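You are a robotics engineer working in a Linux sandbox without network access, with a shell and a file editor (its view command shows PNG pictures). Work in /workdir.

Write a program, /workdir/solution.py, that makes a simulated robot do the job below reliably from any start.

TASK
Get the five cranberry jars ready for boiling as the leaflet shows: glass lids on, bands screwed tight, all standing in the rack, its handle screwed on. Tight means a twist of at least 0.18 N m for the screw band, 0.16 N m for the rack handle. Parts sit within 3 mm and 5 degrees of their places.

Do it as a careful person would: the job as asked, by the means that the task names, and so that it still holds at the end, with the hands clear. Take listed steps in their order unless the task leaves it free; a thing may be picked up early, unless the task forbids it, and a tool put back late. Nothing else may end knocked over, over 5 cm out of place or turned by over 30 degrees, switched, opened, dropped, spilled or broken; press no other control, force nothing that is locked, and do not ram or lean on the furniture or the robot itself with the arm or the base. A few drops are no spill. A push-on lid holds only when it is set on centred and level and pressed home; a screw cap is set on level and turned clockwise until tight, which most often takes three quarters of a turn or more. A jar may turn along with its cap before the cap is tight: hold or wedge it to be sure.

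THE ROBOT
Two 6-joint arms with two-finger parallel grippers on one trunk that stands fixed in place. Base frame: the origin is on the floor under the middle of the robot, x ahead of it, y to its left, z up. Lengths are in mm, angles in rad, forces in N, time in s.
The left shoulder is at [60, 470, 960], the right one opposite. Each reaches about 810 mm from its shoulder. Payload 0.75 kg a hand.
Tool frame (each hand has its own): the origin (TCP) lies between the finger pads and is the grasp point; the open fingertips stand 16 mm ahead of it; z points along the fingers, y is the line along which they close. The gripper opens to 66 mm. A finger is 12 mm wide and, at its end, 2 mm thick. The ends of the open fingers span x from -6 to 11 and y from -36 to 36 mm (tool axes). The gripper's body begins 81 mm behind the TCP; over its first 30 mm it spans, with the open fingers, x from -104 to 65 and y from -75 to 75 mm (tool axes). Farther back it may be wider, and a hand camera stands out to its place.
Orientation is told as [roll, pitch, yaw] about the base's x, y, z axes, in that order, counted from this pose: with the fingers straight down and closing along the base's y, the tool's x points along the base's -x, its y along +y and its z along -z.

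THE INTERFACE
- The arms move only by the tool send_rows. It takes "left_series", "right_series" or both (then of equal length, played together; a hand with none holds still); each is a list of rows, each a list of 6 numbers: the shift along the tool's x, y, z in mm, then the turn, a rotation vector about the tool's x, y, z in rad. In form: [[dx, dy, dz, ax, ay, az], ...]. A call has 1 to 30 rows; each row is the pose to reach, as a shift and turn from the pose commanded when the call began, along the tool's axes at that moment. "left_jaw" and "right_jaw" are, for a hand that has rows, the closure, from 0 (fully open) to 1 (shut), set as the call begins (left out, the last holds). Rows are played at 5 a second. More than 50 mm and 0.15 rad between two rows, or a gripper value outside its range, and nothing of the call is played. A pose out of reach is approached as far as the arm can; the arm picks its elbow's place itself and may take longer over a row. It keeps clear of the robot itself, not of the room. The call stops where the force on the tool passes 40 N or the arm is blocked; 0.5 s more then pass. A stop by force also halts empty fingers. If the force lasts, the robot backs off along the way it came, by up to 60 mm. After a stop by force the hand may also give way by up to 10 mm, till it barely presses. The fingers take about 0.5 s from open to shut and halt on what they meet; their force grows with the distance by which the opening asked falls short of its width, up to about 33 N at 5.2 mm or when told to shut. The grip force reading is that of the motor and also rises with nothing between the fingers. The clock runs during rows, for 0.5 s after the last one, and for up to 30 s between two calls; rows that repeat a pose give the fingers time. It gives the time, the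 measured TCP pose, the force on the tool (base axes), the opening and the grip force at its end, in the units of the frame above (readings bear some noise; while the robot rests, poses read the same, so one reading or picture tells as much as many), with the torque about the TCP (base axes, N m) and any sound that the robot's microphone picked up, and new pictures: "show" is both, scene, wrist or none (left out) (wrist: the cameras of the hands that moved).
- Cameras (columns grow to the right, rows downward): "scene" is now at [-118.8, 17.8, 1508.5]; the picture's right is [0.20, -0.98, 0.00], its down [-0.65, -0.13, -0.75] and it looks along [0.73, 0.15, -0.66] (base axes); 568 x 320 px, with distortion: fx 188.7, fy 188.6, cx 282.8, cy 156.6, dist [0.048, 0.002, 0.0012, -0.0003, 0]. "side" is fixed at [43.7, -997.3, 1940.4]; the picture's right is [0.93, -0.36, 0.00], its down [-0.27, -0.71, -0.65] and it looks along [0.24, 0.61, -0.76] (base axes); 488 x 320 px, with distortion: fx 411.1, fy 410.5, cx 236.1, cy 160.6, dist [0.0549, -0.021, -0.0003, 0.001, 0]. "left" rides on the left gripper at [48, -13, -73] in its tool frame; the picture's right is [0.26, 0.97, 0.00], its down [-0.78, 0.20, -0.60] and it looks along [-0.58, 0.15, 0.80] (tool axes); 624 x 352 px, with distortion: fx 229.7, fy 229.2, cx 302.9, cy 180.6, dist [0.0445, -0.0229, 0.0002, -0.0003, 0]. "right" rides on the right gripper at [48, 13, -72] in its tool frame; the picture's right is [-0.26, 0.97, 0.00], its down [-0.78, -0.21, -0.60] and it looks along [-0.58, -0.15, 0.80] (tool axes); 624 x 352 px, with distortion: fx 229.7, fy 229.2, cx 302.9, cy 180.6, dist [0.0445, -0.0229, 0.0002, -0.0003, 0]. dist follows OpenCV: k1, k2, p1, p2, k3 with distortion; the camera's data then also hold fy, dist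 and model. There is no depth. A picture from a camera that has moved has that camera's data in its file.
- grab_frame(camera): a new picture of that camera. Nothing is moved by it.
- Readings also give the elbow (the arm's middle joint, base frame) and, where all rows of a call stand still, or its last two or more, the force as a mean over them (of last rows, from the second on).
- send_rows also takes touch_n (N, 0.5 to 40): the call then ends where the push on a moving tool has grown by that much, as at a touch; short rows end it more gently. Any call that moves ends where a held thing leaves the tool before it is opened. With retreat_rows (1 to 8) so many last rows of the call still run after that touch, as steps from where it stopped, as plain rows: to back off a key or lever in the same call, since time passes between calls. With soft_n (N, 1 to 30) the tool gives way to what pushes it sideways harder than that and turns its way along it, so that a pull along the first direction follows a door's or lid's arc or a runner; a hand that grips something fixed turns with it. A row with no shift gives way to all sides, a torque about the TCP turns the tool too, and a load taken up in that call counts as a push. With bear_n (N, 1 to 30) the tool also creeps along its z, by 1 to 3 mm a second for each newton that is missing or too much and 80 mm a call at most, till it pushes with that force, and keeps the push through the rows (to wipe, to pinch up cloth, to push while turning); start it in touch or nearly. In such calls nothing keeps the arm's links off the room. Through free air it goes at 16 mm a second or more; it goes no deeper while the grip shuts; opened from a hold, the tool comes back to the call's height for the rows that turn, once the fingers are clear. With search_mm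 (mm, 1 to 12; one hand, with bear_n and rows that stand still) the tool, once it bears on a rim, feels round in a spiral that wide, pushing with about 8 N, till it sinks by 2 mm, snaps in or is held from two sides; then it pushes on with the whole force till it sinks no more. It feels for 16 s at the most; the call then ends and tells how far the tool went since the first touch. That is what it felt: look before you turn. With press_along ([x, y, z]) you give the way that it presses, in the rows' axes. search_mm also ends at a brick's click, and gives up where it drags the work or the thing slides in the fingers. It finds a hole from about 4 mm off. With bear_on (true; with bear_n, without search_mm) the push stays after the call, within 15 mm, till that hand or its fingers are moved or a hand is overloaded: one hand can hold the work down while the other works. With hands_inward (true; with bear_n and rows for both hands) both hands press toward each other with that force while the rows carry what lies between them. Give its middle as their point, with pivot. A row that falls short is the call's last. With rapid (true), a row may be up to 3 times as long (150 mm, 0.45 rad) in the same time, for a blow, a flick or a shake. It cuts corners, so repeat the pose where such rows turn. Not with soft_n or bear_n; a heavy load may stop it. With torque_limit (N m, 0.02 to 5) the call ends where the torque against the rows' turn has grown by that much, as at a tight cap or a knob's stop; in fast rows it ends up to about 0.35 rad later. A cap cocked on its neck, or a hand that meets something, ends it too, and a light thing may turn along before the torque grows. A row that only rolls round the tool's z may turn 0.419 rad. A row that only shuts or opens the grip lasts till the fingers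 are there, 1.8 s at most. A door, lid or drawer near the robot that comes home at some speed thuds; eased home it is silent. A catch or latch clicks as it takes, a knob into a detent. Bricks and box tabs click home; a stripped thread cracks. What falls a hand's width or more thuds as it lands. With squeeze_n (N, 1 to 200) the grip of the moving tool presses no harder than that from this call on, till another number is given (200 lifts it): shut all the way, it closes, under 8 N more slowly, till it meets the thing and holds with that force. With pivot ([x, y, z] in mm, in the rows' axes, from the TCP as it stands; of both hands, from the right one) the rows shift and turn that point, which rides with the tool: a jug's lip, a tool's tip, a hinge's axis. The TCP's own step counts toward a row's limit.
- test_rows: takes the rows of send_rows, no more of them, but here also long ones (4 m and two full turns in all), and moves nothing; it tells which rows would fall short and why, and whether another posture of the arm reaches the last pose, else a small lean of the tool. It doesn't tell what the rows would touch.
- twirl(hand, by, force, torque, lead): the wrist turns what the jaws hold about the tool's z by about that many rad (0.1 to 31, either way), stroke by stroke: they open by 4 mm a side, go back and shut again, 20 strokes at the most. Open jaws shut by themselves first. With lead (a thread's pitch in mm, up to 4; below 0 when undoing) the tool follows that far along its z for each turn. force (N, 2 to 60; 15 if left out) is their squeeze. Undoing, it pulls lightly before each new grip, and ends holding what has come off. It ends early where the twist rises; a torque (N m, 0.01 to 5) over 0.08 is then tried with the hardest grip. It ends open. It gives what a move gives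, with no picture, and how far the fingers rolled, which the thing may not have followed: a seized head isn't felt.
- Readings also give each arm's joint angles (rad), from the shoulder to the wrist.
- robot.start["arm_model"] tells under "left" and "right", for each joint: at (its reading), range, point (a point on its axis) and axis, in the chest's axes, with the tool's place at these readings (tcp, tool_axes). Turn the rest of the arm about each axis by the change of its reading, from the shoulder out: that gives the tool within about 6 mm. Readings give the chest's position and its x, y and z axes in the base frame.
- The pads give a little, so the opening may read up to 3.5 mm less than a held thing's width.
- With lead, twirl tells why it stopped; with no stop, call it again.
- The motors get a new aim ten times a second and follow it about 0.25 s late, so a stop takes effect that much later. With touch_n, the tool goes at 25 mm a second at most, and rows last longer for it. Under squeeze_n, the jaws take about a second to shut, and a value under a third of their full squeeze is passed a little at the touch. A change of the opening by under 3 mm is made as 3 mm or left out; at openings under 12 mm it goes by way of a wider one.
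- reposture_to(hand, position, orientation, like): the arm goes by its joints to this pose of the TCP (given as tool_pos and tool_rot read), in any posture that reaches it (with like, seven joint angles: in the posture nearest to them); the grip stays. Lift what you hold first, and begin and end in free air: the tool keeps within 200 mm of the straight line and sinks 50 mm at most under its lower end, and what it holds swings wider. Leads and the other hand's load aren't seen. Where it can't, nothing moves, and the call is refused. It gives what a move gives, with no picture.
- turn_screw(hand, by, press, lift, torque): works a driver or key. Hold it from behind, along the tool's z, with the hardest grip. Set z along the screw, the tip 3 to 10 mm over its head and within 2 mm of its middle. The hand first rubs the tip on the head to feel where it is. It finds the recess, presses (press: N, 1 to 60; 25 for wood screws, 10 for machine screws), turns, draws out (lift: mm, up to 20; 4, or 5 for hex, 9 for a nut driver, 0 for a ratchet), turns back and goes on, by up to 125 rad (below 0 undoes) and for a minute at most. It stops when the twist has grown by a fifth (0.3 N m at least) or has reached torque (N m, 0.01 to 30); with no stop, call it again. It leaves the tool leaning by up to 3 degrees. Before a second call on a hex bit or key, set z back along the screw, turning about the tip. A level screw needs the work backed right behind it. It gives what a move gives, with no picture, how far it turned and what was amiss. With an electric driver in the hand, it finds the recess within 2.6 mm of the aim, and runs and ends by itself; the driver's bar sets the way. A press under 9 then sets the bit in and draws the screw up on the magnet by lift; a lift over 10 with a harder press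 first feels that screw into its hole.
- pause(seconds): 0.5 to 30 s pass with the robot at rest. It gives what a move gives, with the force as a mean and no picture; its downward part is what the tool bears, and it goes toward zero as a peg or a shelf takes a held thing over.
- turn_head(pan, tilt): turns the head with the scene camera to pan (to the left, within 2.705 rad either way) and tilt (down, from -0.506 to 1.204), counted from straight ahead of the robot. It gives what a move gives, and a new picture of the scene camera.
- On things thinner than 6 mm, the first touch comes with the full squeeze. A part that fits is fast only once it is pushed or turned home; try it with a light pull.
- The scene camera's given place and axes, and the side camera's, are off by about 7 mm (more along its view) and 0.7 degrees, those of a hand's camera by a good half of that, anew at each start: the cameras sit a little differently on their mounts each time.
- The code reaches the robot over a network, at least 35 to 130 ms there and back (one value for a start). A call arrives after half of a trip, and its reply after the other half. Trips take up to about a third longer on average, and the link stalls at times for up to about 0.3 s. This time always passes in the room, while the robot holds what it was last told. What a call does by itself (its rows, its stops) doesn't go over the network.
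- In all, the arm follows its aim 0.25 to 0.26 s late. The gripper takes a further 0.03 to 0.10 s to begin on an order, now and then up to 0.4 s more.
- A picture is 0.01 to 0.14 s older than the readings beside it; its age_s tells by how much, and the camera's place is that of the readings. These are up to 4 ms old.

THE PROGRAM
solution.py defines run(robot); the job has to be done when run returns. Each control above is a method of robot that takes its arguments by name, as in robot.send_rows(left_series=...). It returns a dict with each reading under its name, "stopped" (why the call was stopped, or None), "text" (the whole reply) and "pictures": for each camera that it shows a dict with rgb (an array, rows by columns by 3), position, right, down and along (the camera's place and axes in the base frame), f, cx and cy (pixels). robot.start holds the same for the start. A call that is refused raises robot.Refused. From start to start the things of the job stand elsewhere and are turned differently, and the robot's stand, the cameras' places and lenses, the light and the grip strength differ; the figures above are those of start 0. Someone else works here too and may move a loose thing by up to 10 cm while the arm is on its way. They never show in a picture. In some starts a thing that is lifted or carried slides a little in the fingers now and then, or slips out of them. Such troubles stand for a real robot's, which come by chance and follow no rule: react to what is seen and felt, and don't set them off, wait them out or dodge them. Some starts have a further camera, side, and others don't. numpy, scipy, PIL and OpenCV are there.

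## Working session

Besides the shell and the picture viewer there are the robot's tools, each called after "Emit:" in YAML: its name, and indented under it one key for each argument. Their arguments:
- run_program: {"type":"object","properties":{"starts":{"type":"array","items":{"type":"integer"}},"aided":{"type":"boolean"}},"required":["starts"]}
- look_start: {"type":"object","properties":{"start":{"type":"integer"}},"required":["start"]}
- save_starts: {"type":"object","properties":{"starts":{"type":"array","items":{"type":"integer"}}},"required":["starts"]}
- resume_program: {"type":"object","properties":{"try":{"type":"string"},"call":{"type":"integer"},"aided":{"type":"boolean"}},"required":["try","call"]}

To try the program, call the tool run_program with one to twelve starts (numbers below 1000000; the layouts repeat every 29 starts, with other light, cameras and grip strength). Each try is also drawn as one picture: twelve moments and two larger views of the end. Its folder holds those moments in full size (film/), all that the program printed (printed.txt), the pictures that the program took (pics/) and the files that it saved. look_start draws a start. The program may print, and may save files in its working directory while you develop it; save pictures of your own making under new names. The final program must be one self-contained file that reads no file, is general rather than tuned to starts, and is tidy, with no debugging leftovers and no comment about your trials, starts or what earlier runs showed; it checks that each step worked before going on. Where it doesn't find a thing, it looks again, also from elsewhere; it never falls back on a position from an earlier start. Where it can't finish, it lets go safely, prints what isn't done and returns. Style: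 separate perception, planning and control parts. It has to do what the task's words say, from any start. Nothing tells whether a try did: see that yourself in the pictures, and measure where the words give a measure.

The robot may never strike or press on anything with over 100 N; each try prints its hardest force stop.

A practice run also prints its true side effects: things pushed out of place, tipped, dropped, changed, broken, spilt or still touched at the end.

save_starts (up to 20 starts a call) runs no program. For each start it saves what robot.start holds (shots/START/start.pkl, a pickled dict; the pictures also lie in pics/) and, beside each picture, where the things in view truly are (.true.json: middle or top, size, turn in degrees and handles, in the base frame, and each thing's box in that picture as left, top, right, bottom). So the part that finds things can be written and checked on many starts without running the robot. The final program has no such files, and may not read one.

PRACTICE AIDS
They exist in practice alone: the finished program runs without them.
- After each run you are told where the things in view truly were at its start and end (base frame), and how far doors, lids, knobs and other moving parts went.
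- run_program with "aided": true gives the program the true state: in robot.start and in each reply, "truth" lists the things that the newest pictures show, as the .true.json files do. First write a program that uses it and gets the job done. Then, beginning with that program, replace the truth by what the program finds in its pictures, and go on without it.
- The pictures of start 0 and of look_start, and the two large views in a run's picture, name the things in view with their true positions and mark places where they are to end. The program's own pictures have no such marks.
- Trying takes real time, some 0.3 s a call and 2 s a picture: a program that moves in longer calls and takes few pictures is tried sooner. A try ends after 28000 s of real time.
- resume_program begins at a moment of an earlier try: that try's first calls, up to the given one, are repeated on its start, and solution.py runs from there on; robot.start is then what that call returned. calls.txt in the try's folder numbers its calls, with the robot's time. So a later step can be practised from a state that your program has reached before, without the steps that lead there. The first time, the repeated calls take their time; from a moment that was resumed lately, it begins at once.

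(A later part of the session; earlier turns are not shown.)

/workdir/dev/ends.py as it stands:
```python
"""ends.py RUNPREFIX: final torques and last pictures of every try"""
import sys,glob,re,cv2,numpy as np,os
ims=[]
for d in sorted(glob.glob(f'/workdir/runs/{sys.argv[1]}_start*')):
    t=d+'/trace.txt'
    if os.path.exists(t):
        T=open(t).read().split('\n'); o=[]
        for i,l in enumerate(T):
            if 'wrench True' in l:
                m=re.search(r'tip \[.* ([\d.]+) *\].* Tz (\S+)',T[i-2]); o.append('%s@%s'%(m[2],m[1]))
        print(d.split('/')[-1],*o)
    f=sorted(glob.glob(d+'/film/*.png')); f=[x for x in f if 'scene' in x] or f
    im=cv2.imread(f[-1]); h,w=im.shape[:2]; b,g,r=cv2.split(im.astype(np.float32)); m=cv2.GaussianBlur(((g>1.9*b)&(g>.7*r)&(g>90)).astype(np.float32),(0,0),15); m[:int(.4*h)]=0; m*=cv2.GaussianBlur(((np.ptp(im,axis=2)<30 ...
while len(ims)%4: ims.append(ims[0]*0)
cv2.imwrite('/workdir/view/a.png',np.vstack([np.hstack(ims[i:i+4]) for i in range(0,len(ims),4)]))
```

Emit:
run_program:
  starts: [206,207,208,209,210,211,212,213,214,215,216,217]

```text
start 206: the program ran to its end; ended at 940 s after 466 calls; force stops 0; side effects: none; picture: runs/038_start206/film.png
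truly, at the start (base frame, mm): preserving rack middle [564.0, 114.0, 756.0], turned -89.0 degrees; cranberry jar middle [623.0, 375.0, 785.0], turned -90.0 degrees; glass sealing lid middle [623.0, -89.0, 757.0], turned -90.0 degrees; cranberry jar middle [624.0, 302.0, 785.0], turned -177.0 degrees; glass sealing lid middle [646.0, -163.0, 757.0], turned 32.0 degrees; cranberry jar middle [458.0, 423.0, 785.0], turned 169.0 degrees; glass sealing lid middle [604.0, -269.0, 757.0], turned 81.0 degrees; cranberry jar middle [535.0, 375.0, 785.0], turned -90.0 degrees; glass sealing lid middle [535.0, -89.0, 757.0], turned -90.0 degrees; cranberry jar middle [535.0, 289.0, 785.0], turned -90.0 degrees; glass sealing lid middle [528.0, -225.0, 757.0], turned 72.0 degrees; screw band middle [281.0, 377.0, 755.0], turned -80.0 degrees; screw band middle [447.0, 289.0, 761.0], turned -90.0 degrees; screw band middle [447.0, -89.0, 761.0], turned -90.0 degrees; screw band middle [447.0, -175.0, 761.0], turned -90.0 degrees; screw band middle [447.0, -261.0, 761.0], turned -90.0 degrees
truly, at the end (base frame, mm): preserving rack middle [309.0, 3.0, 756.0], turned -81.0 degrees; cranberry jar middle [319.0, 74.0, 783.0], turned 82.0 degrees; glass sealing lid middle [244.0, 33.0, 817.0], turned 17.0 degrees; cranberry jar middle [245.0, 34.0, 783.0], turned 160.0 degrees; glass sealing lid middle [379.0, 16.0, 817.0], turned -12.0 degrees; cranberry jar middle [378.0, 15.0, 783.0], turned 98.0 degrees; glass sealing lid middle [319.0, 73.0, 817.0], turned -42.0 degrees; cranberry jar middle [343.0, -61.0, 783.0], turned 84.0 degrees; glass sealing lid middle [258.0, -48.0, 817.0], turned -75.0 degrees; cranberry jar middle [258.0, -47.0, 783.0], turned -135.0 degrees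; glass sealing lid middle [342.0, -60.0, 817.0], turned -41.0 degrees; screw band middle [378.0, 15.0, 816.0], turned 146.0 degrees; screw band middle [319.0, 74.0, 816.0], turned -33.0 degrees; screw band middle [258.0, -47.0, 816.0], turned -178.0 degrees; screw band middle [343.0, -61.0, 816.0], turned 48.0 degrees; screw band middle [245.0, 34.0, 816.0], turned -153.0 degrees
Once more, as the well is out of reach with this grasp
Once more, as the lid slipped out of the fingers
Done: five closed jars stand in the rack, and its handle is on.

start 207: the program ran to its end; ended at 846 s after 446 calls; force stops 0; side effects: none; picture: runs/038_start207/film.png
truly, at the start (base frame, mm): preserving rack middle [577.0, 102.0, 756.0], turned -90.0 degrees; cranberry jar middle [623.0, 375.0, 785.0], turned -90.0 degrees; glass sealing lid middle [623.0, -89.0, 757.0], turned -90.0 degrees; cranberry jar middle [623.0, 289.0, 785.0], turned -90.0 degrees; glass sealing lid middle [543.0, -243.0, 757.0], turned 9.0 degrees; cranberry jar middle [535.0, 461.0, 785.0], turned -90.0 degrees; glass sealing lid middle [640.0, -230.0, 757.0], turned -15.0 degrees; cranberry jar middle [542.0, 390.0, 785.0], turned 96.0 degrees; glass sealing lid middle [535.0, -89.0, 757.0], turned -90.0 degrees; cranberry jar middle [535.0, 289.0, 785.0], turned -90.0 degrees; glass sealing lid middle [535.0, -175.0, 757.0], turned -90.0 degrees; screw band middle [442.0, 437.0, 761.0], turned -51.0 degrees; screw band middle [447.0, 289.0, 761.0], turned -90.0 degrees; screw band middle [447.0, -89.0, 761.0], turned -90.0 degrees; screw band middle [447.0, -175.0, 761.0], turned -90.0 degrees; screw band middle [447.0, -261.0, 761.0], turned -90.0 degrees
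truly, at the end (base frame, mm): preserving rack middle [303.0, 10.0, 756.0], turned -81.0 degrees; cranberry jar middle [371.0, 21.0, 783.0], turned 131.0 degrees; glass sealing lid middle [240.0, 42.0, 817.0], turned 76.0 degrees; cranberry jar middle [240.0, 42.0, 783.0], turned 35.0 degrees; glass sealing lid middle [372.0, 22.0, 817.0], turned 34.0 degrees; cranberry jar middle [314.0, 79.0, 783.0], turned -177.0 degrees; glass sealing lid middle [313.0, 79.0, 817.0], turned 2.0 degrees; cranberry jar middle [336.0, -53.0, 783.0], turned 73.0 degrees; glass sealing lid middle [251.0, -41.0, 817.0], turned -82.0 degrees; cranberry jar middle [251.0, -41.0, 783.0], turned -158.0 degrees; glass sealing lid middle [336.0, -52.0, 817.0], turned -83.0 degrees; screw band middle [371.0, 21.0, 816.0], turned 153.0 degrees; screw band middle [314.0, 79.0, 816.0], turned 112.0 degrees; screw band middle [251.0, -41.0, 816.0], turned 175.0 degrees; screw band middle [336.0, -53.0, 816.0], turned 176.0 degrees; screw band middle [240.0, 42.0, 816.0], turned 48.0 degrees
Done: five closed jars stand in the rack, and its handle is on.

start 208: the program ran to its end; ended at 1010 s after 511 calls; force stops 0; side effects: none; picture: runs/038_start208/film.png
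truly, at the start (base frame, mm): preserving rack middle [568.0, 104.0, 756.0], turned -89.0 degrees; cranberry jar middle [639.0, 362.0, 785.0], turned -2.0 degrees; glass sealing lid middle [623.0, -89.0, 757.0], turned -90.0 degrees; cranberry jar middle [623.0, 289.0, 785.0], turned -90.0 degrees; glass sealing lid middle [619.0, -257.0, 757.0], turned -153.0 degrees; cranberry jar middle [508.0, 461.0, 785.0], turned -88.0 degrees; glass sealing lid middle [541.0, -250.0, 757.0], turned 96.0 degrees; cranberry jar middle [535.0, 375.0, 785.0], turned -90.0 degrees; glass sealing lid middle [535.0, -89.0, 757.0], turned -90.0 degrees; cranberry jar middle [535.0, 289.0, 785.0], turned -90.0 degrees; glass sealing lid middle [594.0, -166.0, 757.0], turned 157.0 degrees; screw band middle [447.0, 375.0, 761.0], turned -90.0 degrees; screw band middle [447.0, 289.0, 761.0], turned -90.0 degrees; screw band middle [438.0, -85.0, 761.0], turned 59.0 degrees; screw band middle [463.0, -187.0, 761.0], turned -94.0 degrees; screw band middle [447.0, -261.0, 761.0], turned -90.0 degrees
truly, at the end (base frame, mm): preserving rack middle [312.0, 6.0, 756.0], turned -88.0 degrees; cranberry jar middle [383.0, 9.0, 783.0], turned -79.0 degrees; glass sealing lid middle [338.0, -62.0, 817.0], turned -137.0 degrees; cranberry jar middle [338.0, -62.0, 783.0], turned -99.0 degrees; glass sealing lid middle [331.0, 75.0, 817.0], turned 101.0 degrees; cranberry jar middle [331.0, 75.0, 783.0], turned 91.0 degrees; glass sealing lid middle [384.0, 9.0, 817.0], turned 113.0 degrees; cranberry jar middle [253.0, 47.0, 783.0], turned -152.0 degrees; glass sealing lid middle [257.0, -37.0, 817.0], turned -116.0 degrees; cranberry jar middle [257.0, -38.0, 783.0], turned -173.0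 degrees; glass sealing lid middle [252.0, 46.0, 817.0], turned -168.0 degrees; screw band middle [383.0, 9.0, 816.0], turned 115.0 degrees; screw band middle [331.0, 75.0, 816.0], turned -7.0 degrees; screw band middle [257.0, -38.0, 816.0], turned -63.0 degrees; screw band middle [338.0, -62.0, 816.0], turned 180.0 degrees; screw band middle [253.0, 47.0, 816.0], turned -151.0 degrees
Done: five closed jars stand in the rack, and its handle is on.

start 209: the program ran to its end; ended at 957 s after 498 calls; force stops 0; side effects: none; picture: runs/038_start209/film.png
truly, at the start (base frame, mm): preserving rack middle [567.0, 74.0, 756.0], turned -92.0 degrees; cranberry jar middle [623.0, 375.0, 785.0], turned -90.0 degrees; glass sealing lid middle [623.0, -89.0, 757.0], turned -90.0 degrees; cranberry jar middle [623.0, 289.0, 785.0], turned -90.0 degrees; glass sealing lid middle [623.0, -175.0, 757.0], turned -90.0 degrees; cranberry jar middle [535.0, 461.0, 785.0], turned -90.0 degrees; glass sealing lid middle [544.0, -256.0, 757.0], turned 119.0 degrees; cranberry jar middle [535.0, 375.0, 785.0], turned -90.0 degrees; glass sealing lid middle [535.0, -89.0, 757.0], turned -90.0 degrees; cranberry jar middle [535.0, 289.0, 785.0], turned -90.0 degrees; glass sealing lid middle [468.0, -188.0, 757.0], turned -9.0 degrees; screw band middle [282.0, 391.0, 755.0], turned -50.0 degrees; screw band middle [447.0, 289.0, 761.0], turned -90.0 degrees; screw band middle [447.0, -89.0, 761.0], turned -90.0 degrees; screw band middle [635.0, -259.0, 761.0], turned 10.0 degrees; screw band middle [447.0, -261.0, 761.0], turned -90.0 degrees
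truly, at the end (base frame, mm): preserving rack middle [306.0, 5.0, 756.0], turned -78.0 degrees; cranberry jar middle [376.0, 19.0, 783.0], turned 109.0 degrees; glass sealing lid middle [242.0, 37.0, 817.0], turned 109.0 degrees; cranberry jar middle [242.0, 36.0, 783.0], turned 74.0 degrees; glass sealing lid middle [315.0, 77.0, 817.0], turned 113.0 degrees; cranberry jar middle [315.0, 76.0, 783.0], turned 153.0 degrees; glass sealing lid middle [375.0, 20.0, 817.0], turned 120.0 degrees; cranberry jar middle [342.0, -58.0, 783.0], turned 176.0 degrees; glass sealing lid middle [258.0, -47.0, 817.0], turned -124.0 degrees; cranberry jar middle [258.0, -48.0, 783.0], turned 174.0 degrees; glass sealing lid middle [342.0, -58.0, 817.0], turned -23.0 degrees; screw band middle [376.0, 19.0, 816.0], turned 144.0 degrees; screw band middle [315.0, 76.0, 816.0], turned 68.0 degrees; screw band middle [258.0, -48.0, 816.0], turned 132.0 degrees; screw band middle [242.0, 36.0, 816.0], turned -159.0 degrees; screw band middle [342.0, -58.0, 816.0], turned 166.0 degrees
Once more, as the fingers did not get round the thing
Done: five closed jars stand in the rack, and its handle is on.

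start 210: the program ran to its end; ended at 863 s after 432 calls; force stops 0; side effects: none; picture: runs/038_start210/film.png
truly, at the start (base frame, mm): preserving rack middle [555.0, 74.0, 756.0], turned -89.0 degrees; cranberry jar middle [623.0, 325.0, 785.0], turned -90.0 degrees; glass sealing lid middle [623.0, -139.0, 757.0], turned -90.0 degrees; cranberry jar middle [623.0, 239.0, 785.0], turned -90.0 degrees; glass sealing lid middle [622.0, -240.0, 757.0], turned -19.0 degrees; cranberry jar middle [572.0, 394.0, 785.0], turned 96.0 degrees; glass sealing lid middle [532.0, -303.0, 757.0], turned -44.0 degrees; cranberry jar middle [535.0, 325.0, 785.0], turned -90.0 degrees; glass sealing lid middle [535.0, -139.0, 757.0], turned -90.0 degrees; cranberry jar middle [535.0, 239.0, 785.0], turned -90.0 degrees; glass sealing lid middle [535.0, -225.0, 757.0], turned -90.0 degrees; screw band middle [447.0, 325.0, 761.0], turned -90.0 degrees; screw band middle [447.0, 239.0, 761.0], turned -90.0 degrees; screw band middle [447.0, -139.0, 761.0], turned -90.0 degrees; screw band middle [447.0, -225.0, 761.0], turned -90.0 degrees; screw band middle [447.0, -311.0, 761.0], turned -90.0 degrees
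truly, at the end (base frame, mm): preserving rack middle [312.0, 10.0, 756.0], turned -84.0 degrees; cranberry jar middle [382.0, 18.0, 783.0], turned -157.0 degrees; glass sealing lid middle [252.0, 45.0, 817.0], turned -125.0 degrees; cranberry jar middle [251.0, 44.0, 783.0], turned -121.0 degrees; glass sealing lid middle [326.0, 79.0, 817.0], turned 12.0 degrees; cranberry jar middle [326.0, 79.0, 783.0], turned 65.0 degrees; glass sealing lid middle [382.0, 18.0, 817.0], turned -19.0 degrees; cranberry jar middle [341.0, -56.0, 783.0], turned -167.0 degrees; glass sealing lid middle [259.0, -39.0, 817.0], turned -83.0 degrees; cranberry jar middle [259.0, -39.0, 783.0], turned -142.0 degrees; glass sealing lid middle [341.0, -55.0, 817.0], turned -68.0 degrees; screw band middle [326.0, 79.0, 816.0], turned 91.0 degrees; screw band middle [251.0, 44.0, 816.0], turned 134.0 degrees; screw band middle [259.0, -39.0, 816.0], turned 173.0 degrees; screw band middle [341.0, -56.0, 816.0], turned -160.0 degrees; screw band middle [382.0, 18.0, 816.0], turned -172.0 degrees
Once more, as the fingers did not get round the thing
Once more, as the band is not where it was
Done: five closed jars stand in the rack, and its handle is on.

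start 211: the program ran to its end; ended at 868 s after 461 calls; force stops 0; side effects: none; picture: runs/038_start211/film.png
truly, at the start (base frame, mm): preserving rack middle [534.0, 102.0, 756.0], turned -82.0 degrees; cranberry jar middle [635.0, 362.0, 785.0], turned -104.0 degrees; glass sealing lid middle [622.0, -75.0, 757.0], turned -86.0 degrees; cranberry jar middle [623.0, 289.0, 785.0], turned -90.0 degrees; glass sealing lid middle [628.0, -161.0, 757.0], turned -86.0 degrees; cranberry jar middle [535.0, 461.0, 785.0], turned -90.0 degrees; glass sealing lid middle [577.0, -259.0, 757.0], turned 127.0 degrees; cranberry jar middle [463.0, 373.0, 785.0], turned 9.0 degrees; glass sealing lid middle [529.0, -87.0, 757.0], turned -178.0 degrees; cranberry jar middle [535.0, 289.0, 785.0], turned -90.0 degrees; glass sealing lid middle [540.0, -167.0, 757.0], turned -86.0 degrees; screw band middle [433.0, 467.0, 761.0], turned 126.0 degrees; screw band middle [447.0, 289.0, 761.0], turned -90.0 degrees; screw band middle [446.0, -87.0, 761.0], turned -86.0 degrees; screw band middle [452.0, -173.0, 761.0], turned -86.0 degrees; screw band middle [459.0, -245.0, 761.0], turned -173.0 degrees
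truly, at the end (base frame, mm): preserving rack middle [301.0, 4.0, 756.0], turned -89.0 degrees; cranberry jar middle [242.0, 46.0, 783.0], turned 51.0 degrees; glass sealing lid middle [242.0, 47.0, 817.0], turned 104.0 degrees; cranberry jar middle [325.0, -64.0, 783.0], turned -103.0 degrees; glass sealing lid middle [373.0, 6.0, 817.0], turned -147.0 degrees; cranberry jar middle [373.0, 5.0, 783.0], turned -178.0 degrees; glass sealing lid middle [323.0, 72.0, 817.0], turned 154.0 degrees; cranberry jar middle [322.0, 72.0, 783.0], turned -38.0 degrees; glass sealing lid middle [244.0, -37.0, 817.0], turned 163.0 degrees; cranberry jar middle [244.0, -38.0, 783.0], turned 176.0 degrees; glass sealing lid middle [325.0, -65.0, 817.0], turned -67.0 degrees; screw band middle [373.0, 5.0, 816.0], turned -31.0 degrees; screw band middle [322.0, 72.0, 816.0], turned 125.0 degrees; screw band middle [244.0, -38.0, 816.0], turned 152.0 degrees; screw band middle [325.0, -64.0, 816.0], turned 168.0 degrees; screw band middle [242.0, 46.0, 816.0], turned -15.0 degrees
Done: five closed jars stand in the rack, and its handle is on.

start 212: the program ran to its end; ended at 937 s after 491 calls; force stops 0; side effects: none; picture: runs/038_start212/film.png
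truly, at the start (base frame, mm): preserving rack middle [570.0, 117.0, 756.0], turned -91.0 degrees; cranberry jar middle [623.0, 375.0, 785.0], turned -90.0 degrees; glass sealing lid middle [611.0, -78.0, 757.0], turned 84.0 degrees; cranberry jar middle [639.0, 299.0, 785.0], turned -111.0 degrees; glass sealing lid middle [623.0, -175.0, 757.0], turned -90.0 degrees; cranberry jar middle [475.0, 454.0, 785.0], turned -7.0 degrees; glass sealing lid middle [594.0, -246.0, 757.0], turned -123.0 degrees; cranberry jar middle [535.0, 375.0, 785.0], turned -90.0 degrees; glass sealing lid middle [535.0, -89.0, 757.0], turned -90.0 degrees; cranberry jar middle [535.0, 289.0, 785.0], turned -90.0 degrees; glass sealing lid middle [535.0, -175.0, 757.0], turned -90.0 degrees; screw band middle [447.0, 375.0, 761.0], turned -90.0 degrees; screw band middle [447.0, 289.0, 761.0], turned -90.0 degrees; screw band middle [447.0, -89.0, 761.0], turned -90.0 degrees; screw band middle [447.0, -175.0, 761.0], turned -90.0 degrees; screw band middle [490.0, -257.0, 761.0], turned 10.0 degrees
truly, at the end (base frame, mm): preserving rack middle [299.0, 2.0, 756.0], turned -86.0 degrees; cranberry jar middle [370.0, 6.0, 783.0], turned -170.0 degrees; glass sealing lid middle [238.0, 39.0, 817.0], turned 27.0 degrees; cranberry jar middle [239.0, 40.0, 783.0], turned -150.0 degrees; glass sealing lid middle [369.0, 5.0, 817.0], turned -141.0 degrees; cranberry jar middle [317.0, 71.0, 783.0], turned -50.0 degrees; glass sealing lid middle [317.0, 72.0, 817.0], turned -92.0 degrees; cranberry jar middle [325.0, -65.0, 783.0], turned 162.0 degrees; glass sealing lid middle [245.0, -45.0, 817.0], turned -158.0 degrees; cranberry jar middle [245.0, -45.0, 783.0], turned 139.0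 degrees; glass sealing lid middle [325.0, -66.0, 817.0], turned -120.0 degrees; screw band middle [317.0, 71.0, 816.0], turned 118.0 degrees; screw band middle [239.0, 40.0, 816.0], turned 103.0 degrees; screw band middle [245.0, -45.0, 816.0], turned 98.0 degrees; screw band middle [325.0, -65.0, 816.0], turned 136.0 degrees; screw band middle [370.0, 6.0, 816.0], turned -63.0 degrees
Once more, as the well is out of reach with this grasp
Done: five closed jars stand in the rack, and its handle is on.

start 213: the program ran to its end; ended at 822 s after 402 calls; force stops 0; side effects: none; picture: runs/038_start213/film.png
truly, at the start (base frame, mm): preserving rack middle [572.0, 53.0, 756.0], turned -92.0 degrees; cranberry jar middle [627.0, 315.0, 785.0], turned -93.0 degrees; glass sealing lid middle [623.0, -139.0, 757.0], turned -90.0 degrees; cranberry jar middle [622.0, 229.0, 785.0], turned -93.0 degrees; glass sealing lid middle [623.0, -225.0, 757.0], turned -90.0 degrees; cranberry jar middle [544.0, 406.0, 785.0], turned -93.0 degrees; glass sealing lid middle [596.0, -299.0, 757.0], turned 44.0 degrees; cranberry jar middle [539.0, 320.0, 785.0], turned -93.0 degrees; glass sealing lid middle [544.0, -144.0, 757.0], turned -50.0 degrees; cranberry jar middle [534.0, 234.0, 785.0], turned -93.0 degrees; glass sealing lid middle [535.0, -225.0, 757.0], turned -90.0 degrees; screw band middle [451.0, 325.0, 761.0], turned -93.0 degrees; screw band middle [446.0, 239.0, 761.0], turned -93.0 degrees; screw band middle [447.0, -139.0, 761.0], turned -90.0 degrees; screw band middle [447.0, -225.0, 761.0], turned -90.0 degrees; screw band middle [466.0, -317.0, 761.0], turned -8.0 degrees
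truly, at the end (base frame, mm): preserving rack middle [301.0, 6.0, 756.0], turned -81.0 degrees; cranberry jar middle [312.0, 77.0, 783.0], turned -108.0 degrees; glass sealing lid middle [238.0, 39.0, 817.0], turned -129.0 degrees; cranberry jar middle [237.0, 38.0, 783.0], turned -173.0 degrees; glass sealing lid middle [371.0, 19.0, 817.0], turned -71.0 degrees; cranberry jar middle [371.0, 19.0, 783.0], turned -162.0 degrees; glass sealing lid middle [312.0, 76.0, 817.0], turned 83.0 degrees; cranberry jar middle [334.0, -56.0, 783.0], turned 65.0 degrees; glass sealing lid middle [252.0, -46.0, 817.0], turned -105.0 degrees; cranberry jar middle [252.0, -45.0, 783.0], turned 148.0 degrees; glass sealing lid middle [333.0, -56.0, 817.0], turned 151.0 degrees; screw band middle [312.0, 77.0, 816.0], turned 125.0 degrees; screw band middle [237.0, 38.0, 816.0], turned 110.0 degrees; screw band middle [252.0, -45.0, 816.0], turned 109.0 degrees; screw band middle [334.0, -56.0, 816.0], turned 47.0 degrees; screw band middle [371.0, 19.0, 816.0], turned -88.0 degrees
Once more, as the band is not where it was
Stopping, as the handle was not found
Not done: 1 handle to screw on

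start 214: the program ran to its end; ended at 908 s after 488 calls; force stops 0; side effects: none; picture: runs/038_start214/film.png
truly, at the start (base frame, mm): preserving rack middle [569.0, 73.0, 756.0], turned -91.0 degrees; cranberry jar middle [625.0, 316.0, 785.0], turned 72.0 degrees; glass sealing lid middle [623.0, -139.0, 757.0], turned -90.0 degrees; cranberry jar middle [623.0, 239.0, 785.0], turned -90.0 degrees; glass sealing lid middle [452.0, -128.0, 757.0], turned 164.0 degrees; cranberry jar middle [465.0, 403.0, 785.0], turned 169.0 degrees; glass sealing lid middle [630.0, -296.0, 757.0], turned -150.0 degrees; cranberry jar middle [535.0, 325.0, 785.0], turned -90.0 degrees; glass sealing lid middle [535.0, -139.0, 757.0], turned -90.0 degrees; cranberry jar middle [535.0, 239.0, 785.0], turned -90.0 degrees; glass sealing lid middle [535.0, -225.0, 757.0], turned -90.0 degrees; screw band middle [447.0, 325.0, 761.0], turned -90.0 degrees; screw band middle [447.0, 239.0, 761.0], turned -90.0 degrees; screw band middle [444.0, -218.0, 761.0], turned 139.0 degrees; screw band middle [543.0, -303.0, 761.0], turned -157.0 degrees; screw band middle [447.0, -311.0, 761.0], turned -90.0 degrees
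truly, at the end (base frame, mm): preserving rack middle [309.0, -2.0, 756.0], turned -81.0 degrees; cranberry jar middle [321.0, 69.0, 783.0], turned -34.0 degrees; glass sealing lid middle [378.0, 9.0, 817.0], turned -145.0 degrees; cranberry jar middle [246.0, 31.0, 783.0], turned 107.0 degrees; glass sealing lid middle [257.0, -52.0, 817.0], turned 170.0 degrees; cranberry jar middle [378.0, 10.0, 783.0], turned 90.0 degrees; glass sealing lid middle [321.0, 70.0, 817.0], turned 164.0 degrees; cranberry jar middle [341.0, -66.0, 783.0], turned -144.0 degrees; glass sealing lid middle [341.0, -67.0, 817.0], turned -88.0 degrees; cranberry jar middle [258.0, -52.0, 783.0], turned -141.0 degrees; glass sealing lid middle [246.0, 32.0, 817.0], turned 146.0 degrees; screw band middle [321.0, 69.0, 816.0], turned 35.0 degrees; screw band middle [246.0, 31.0, 816.0], turned -16.0 degrees; screw band middle [258.0, -52.0, 816.0], turned 53.0 degrees; screw band middle [378.0, 10.0, 816.0], turned 125.0 degrees; screw band middle [341.0, -66.0, 816.0], turned -164.0 degrees
Done: five closed jars stand in the rack, and its handle is on.

start 215: the program ran to its end; ended at 936 s after 474 calls; force stops 0; side effects: none; picture: runs/038_start215/film.png
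truly, at the start (base frame, mm): preserving rack middle [568.0, 127.0, 756.0], turned -90.0 degrees; cranberry jar middle [612.0, 422.0, 785.0], turned 65.0 degrees; glass sealing lid middle [623.0, -39.0, 757.0], turned -90.0 degrees; cranberry jar middle [623.0, 339.0, 785.0], turned -90.0 degrees; glass sealing lid middle [639.0, -142.0, 757.0], turned -90.0 degrees; cranberry jar middle [535.0, 511.0, 785.0], turned -90.0 degrees; glass sealing lid middle [623.0, -211.0, 757.0], turned -90.0 degrees; cranberry jar middle [535.0, 425.0, 785.0], turned -90.0 degrees; glass sealing lid middle [535.0, -39.0, 757.0], turned -90.0 degrees; cranberry jar middle [535.0, 339.0, 785.0], turned -90.0 degrees; glass sealing lid middle [535.0, -125.0, 757.0], turned -90.0 degrees; screw band middle [449.0, 486.0, 761.0], turned 162.0 degrees; screw band middle [454.0, 377.0, 761.0], turned 129.0 degrees; screw band middle [447.0, -39.0, 761.0], turned -90.0 degrees; screw band middle [447.0, -125.0, 761.0], turned -90.0 degrees; screw band middle [533.0, -214.0, 761.0], turned -59.0 degrees
truly, at the end (base frame, mm): preserving rack middle [307.0, 2.0, 756.0], turned -78.0 degrees; cranberry jar middle [378.0, 16.0, 783.0], turned -39.0 degrees; glass sealing lid middle [241.0, 31.0, 817.0], turned -136.0 degrees; cranberry jar middle [242.0, 31.0, 783.0], turned -119.0 degrees; glass sealing lid middle [379.0, 16.0, 817.0], turned -153.0 degrees; cranberry jar middle [314.0, 72.0, 783.0], turned -131.0 degrees; glass sealing lid middle [313.0, 72.0, 817.0], turned 177.0 degrees; cranberry jar middle [343.0, -59.0, 783.0], turned 171.0 degrees; glass sealing lid middle [259.0, -50.0, 817.0], turned -6.0 degrees; cranberry jar middle [259.0, -49.0, 783.0], turned -138.0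 degrees; glass sealing lid middle [343.0, -60.0, 817.0], turned -105.0 degrees; screw band middle [378.0, 16.0, 816.0], turned -34.0 degrees; screw band middle [314.0, 72.0, 816.0], turned -28.0 degrees; screw band middle [259.0, -49.0, 816.0], turned -177.0 degrees; screw band middle [343.0, -59.0, 816.0], turned 154.0 degrees; screw band middle [242.0, 31.0, 816.0], turned -113.0 degrees
Once more, as the lid is not where it was
Once more, as the band is not where it was
Done: five closed jars stand in the rack, and its handle is on.

start 216: the program ran to its end; ended at 914 s after 453 calls; force stops 0; side effects: none; picture: runs/038_start216/film.png
truly, at the start (base frame, mm): preserving rack middle [555.0, 74.0, 756.0], turned -88.0 degrees; cranberry jar middle [623.0, 375.0, 785.0], turned -90.0 degrees; glass sealing lid middle [639.0, -92.0, 757.0], turned 107.0 degrees; cranberry jar middle [623.0, 289.0, 785.0], turned -90.0 degrees; glass sealing lid middle [623.0, -175.0, 757.0], turned -90.0 degrees; cranberry jar middle [535.0, 461.0, 785.0], turned -90.0 degrees; glass sealing lid middle [645.0, -249.0, 757.0], turned 42.0 degrees; cranberry jar middle [469.0, 367.0, 785.0], turned 31.0 degrees; glass sealing lid middle [535.0, -89.0, 757.0], turned -90.0 degrees; cranberry jar middle [535.0, 289.0, 785.0], turned -90.0 degrees; glass sealing lid middle [517.0, -195.0, 757.0], turned -90.0 degrees; screw band middle [322.0, 389.0, 755.0], turned 135.0 degrees; screw band middle [447.0, 289.0, 761.0], turned -90.0 degrees; screw band middle [447.0, -89.0, 761.0], turned -90.0 degrees; screw band middle [447.0, -175.0, 761.0], turned -90.0 degrees; screw band middle [468.0, -261.0, 761.0], turned 91.0 degrees
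truly, at the end (base frame, mm): preserving rack middle [309.0, 4.0, 756.0], turned -86.0 degrees; cranberry jar middle [379.0, 10.0, 783.0], turned 55.0 degrees; glass sealing lid middle [248.0, 40.0, 817.0], turned -68.0 degrees; cranberry jar middle [248.0, 40.0, 783.0], turned 87.0 degrees; glass sealing lid middle [379.0, 10.0, 817.0], turned 78.0 degrees; cranberry jar middle [324.0, 72.0, 783.0], turned -129.0 degrees; glass sealing lid middle [325.0, 73.0, 817.0], turned 87.0 degrees; cranberry jar middle [337.0, -62.0, 783.0], turned -154.0 degrees; glass sealing lid middle [255.0, -44.0, 817.0], turned -61.0 degrees; cranberry jar middle [255.0, -43.0, 783.0], turned -146.0 degrees; glass sealing lid middle [337.0, -61.0, 817.0], turned 154.0 degrees; screw band middle [379.0, 10.0, 816.0], turned -155.0 degrees; screw band middle [324.0, 72.0, 816.0], turned 133.0 degrees; screw band middle [255.0, -43.0, 816.0], turned -175.0 degrees; screw band middle [337.0, -62.0, 816.0], turned 50.0 degrees; screw band middle [248.0, 40.0, 816.0], turned -118.0 degrees
Once more, as the lid is not where it was
Once more, as the fingers did not get round the thing
Done: five closed jars stand in the rack, and its handle is on.

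start 217: the program ran to its end; ended at 1106 s after 524 calls; force stops 0; side effects: none; picture: runs/038_start217/film.png
truly, at the start (base frame, mm): preserving rack middle [553.0, 7.0, 756.0], turned -88.0 degrees; cranberry jar middle [623.0, 275.0, 785.0], turned -90.0 degrees; glass sealing lid middle [623.0, -189.0, 757.0], turned -90.0 degrees; cranberry jar middle [623.0, 189.0, 785.0], turned -90.0 degrees; glass sealing lid middle [640.0, -256.0, 757.0], turned -11.0 degrees; cranberry jar middle [482.0, 368.0, 785.0], turned -171.0 degrees; glass sealing lid middle [588.0, -348.0, 757.0], turned 179.0 degrees; cranberry jar middle [535.0, 275.0, 785.0], turned -90.0 degrees; glass sealing lid middle [522.0, -178.0, 757.0], turned 117.0 degrees; cranberry jar middle [535.0, 189.0, 785.0], turned -90.0 degrees; glass sealing lid middle [535.0, -275.0, 757.0], turned -90.0 degrees; screw band middle [332.0, 289.0, 755.0], turned -69.0 degrees; screw band middle [447.0, 189.0, 761.0], turned -90.0 degrees; screw band middle [447.0, -189.0, 761.0], turned -90.0 degrees; screw band middle [447.0, -275.0, 761.0], turned -90.0 degrees; screw band middle [500.0, -367.0, 761.0], turned -76.0 degrees
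truly, at the end (base frame, mm): preserving rack middle [294.0, 9.0, 756.0], turned -88.0 degrees; cranberry jar middle [313.0, 77.0, 783.0], turned -118.0 degrees; glass sealing lid middle [234.0, 48.0, 817.0], turned -158.0 degrees; cranberry jar middle [234.0, 49.0, 783.0], turned 168.0 degrees; glass sealing lid middle [365.0, 12.0, 817.0], turned 26.0 degrees; cranberry jar middle [364.0, 12.0, 783.0], turned 113.0 degrees; glass sealing lid middle [312.0, 77.0, 817.0], turned -134.0 degrees; cranberry jar middle [318.0, -59.0, 783.0], turned 120.0 degrees; glass sealing lid middle [237.0, -35.0, 817.0], turned 127.0 degrees; cranberry jar middle [238.0, -35.0, 783.0], turned -154.0 degrees; glass sealing lid middle [317.0, -59.0, 817.0], turned -161.0 degrees; screw band middle [313.0, 77.0, 816.0], turned 167.0 degrees; screw band middle [234.0, 49.0, 816.0], turned 133.0 degrees; screw band middle [238.0, -35.0, 816.0], turned 179.0 degrees; screw band middle [318.0, -59.0, 816.0], turned 98.0 degrees; screw band middle [364.0, 12.0, 816.0], turned -127.0 degrees
Once more, as the jar slipped out of the fingers
Once more, as the handle's thread has not caught
Once more, as the handle's thread has not caught
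Once more, as the handle's thread has not caught
Once more, as the handle's thread has not caught
Once more, as the handle's thread has not caught
Once more, as the handle's thread has not caught
Once more, as the handle's thread has not caught
Done: five closed jars stand in the rack, and its handle is on.
```

```bash
cd /workdir && python3 dev/ends.py 038 2>&1 | tail -40
```

```text
038_start206 0.29@15. 0.31@15. 0.32@13. 0.31@12. 0.37@14. 0.4@6.
038_start207 0.29@16. 0.35@15. 0.36@14. 0.29@13. 0.38@15. 0.36@11.
038_start208 0.31@14. 0.38@14. 0.3@15. 0.38@15. 0.37@14. 0.34@6.
038_start209 0.33@11. 0.35@13. 0.37@15. 0.3@16. 0.33@16. 0.49@4.
038_start210 0.34@13. 0.34@14. 0.29@13. 0.34@15. 0.33@14. 0.38@8.
038_start211 0.36@12. 0.29@14. 0.38@14. 0.3@18. 0.4@15. 0.43@8.
038_start212 0.33@14. 0.28@16. 0.36@16. 0.31@14. 0.36@16. 0.35@8.
038_start213 0.3@13. 0.35@17. 0.37@13. 0.35@18. 0.38@16.
038_start214 0.34@17. 0.35@15. 0.33@15. 0.3@14. 0.29@14. 0.33@8.
038_start215 0.29@16. 0.36@16. 0.39@15. 0.33@17. 0.28@12. 0.35@9.
038_start216 0.29@11. 0.35@16. 0.29@17. 0.29@14. 0.37@16. 0.36@7.
038_start217 0.28@13. 0.49@16. 0.36@18. 0.29@15. 0.3@14. 0.34@9.
```

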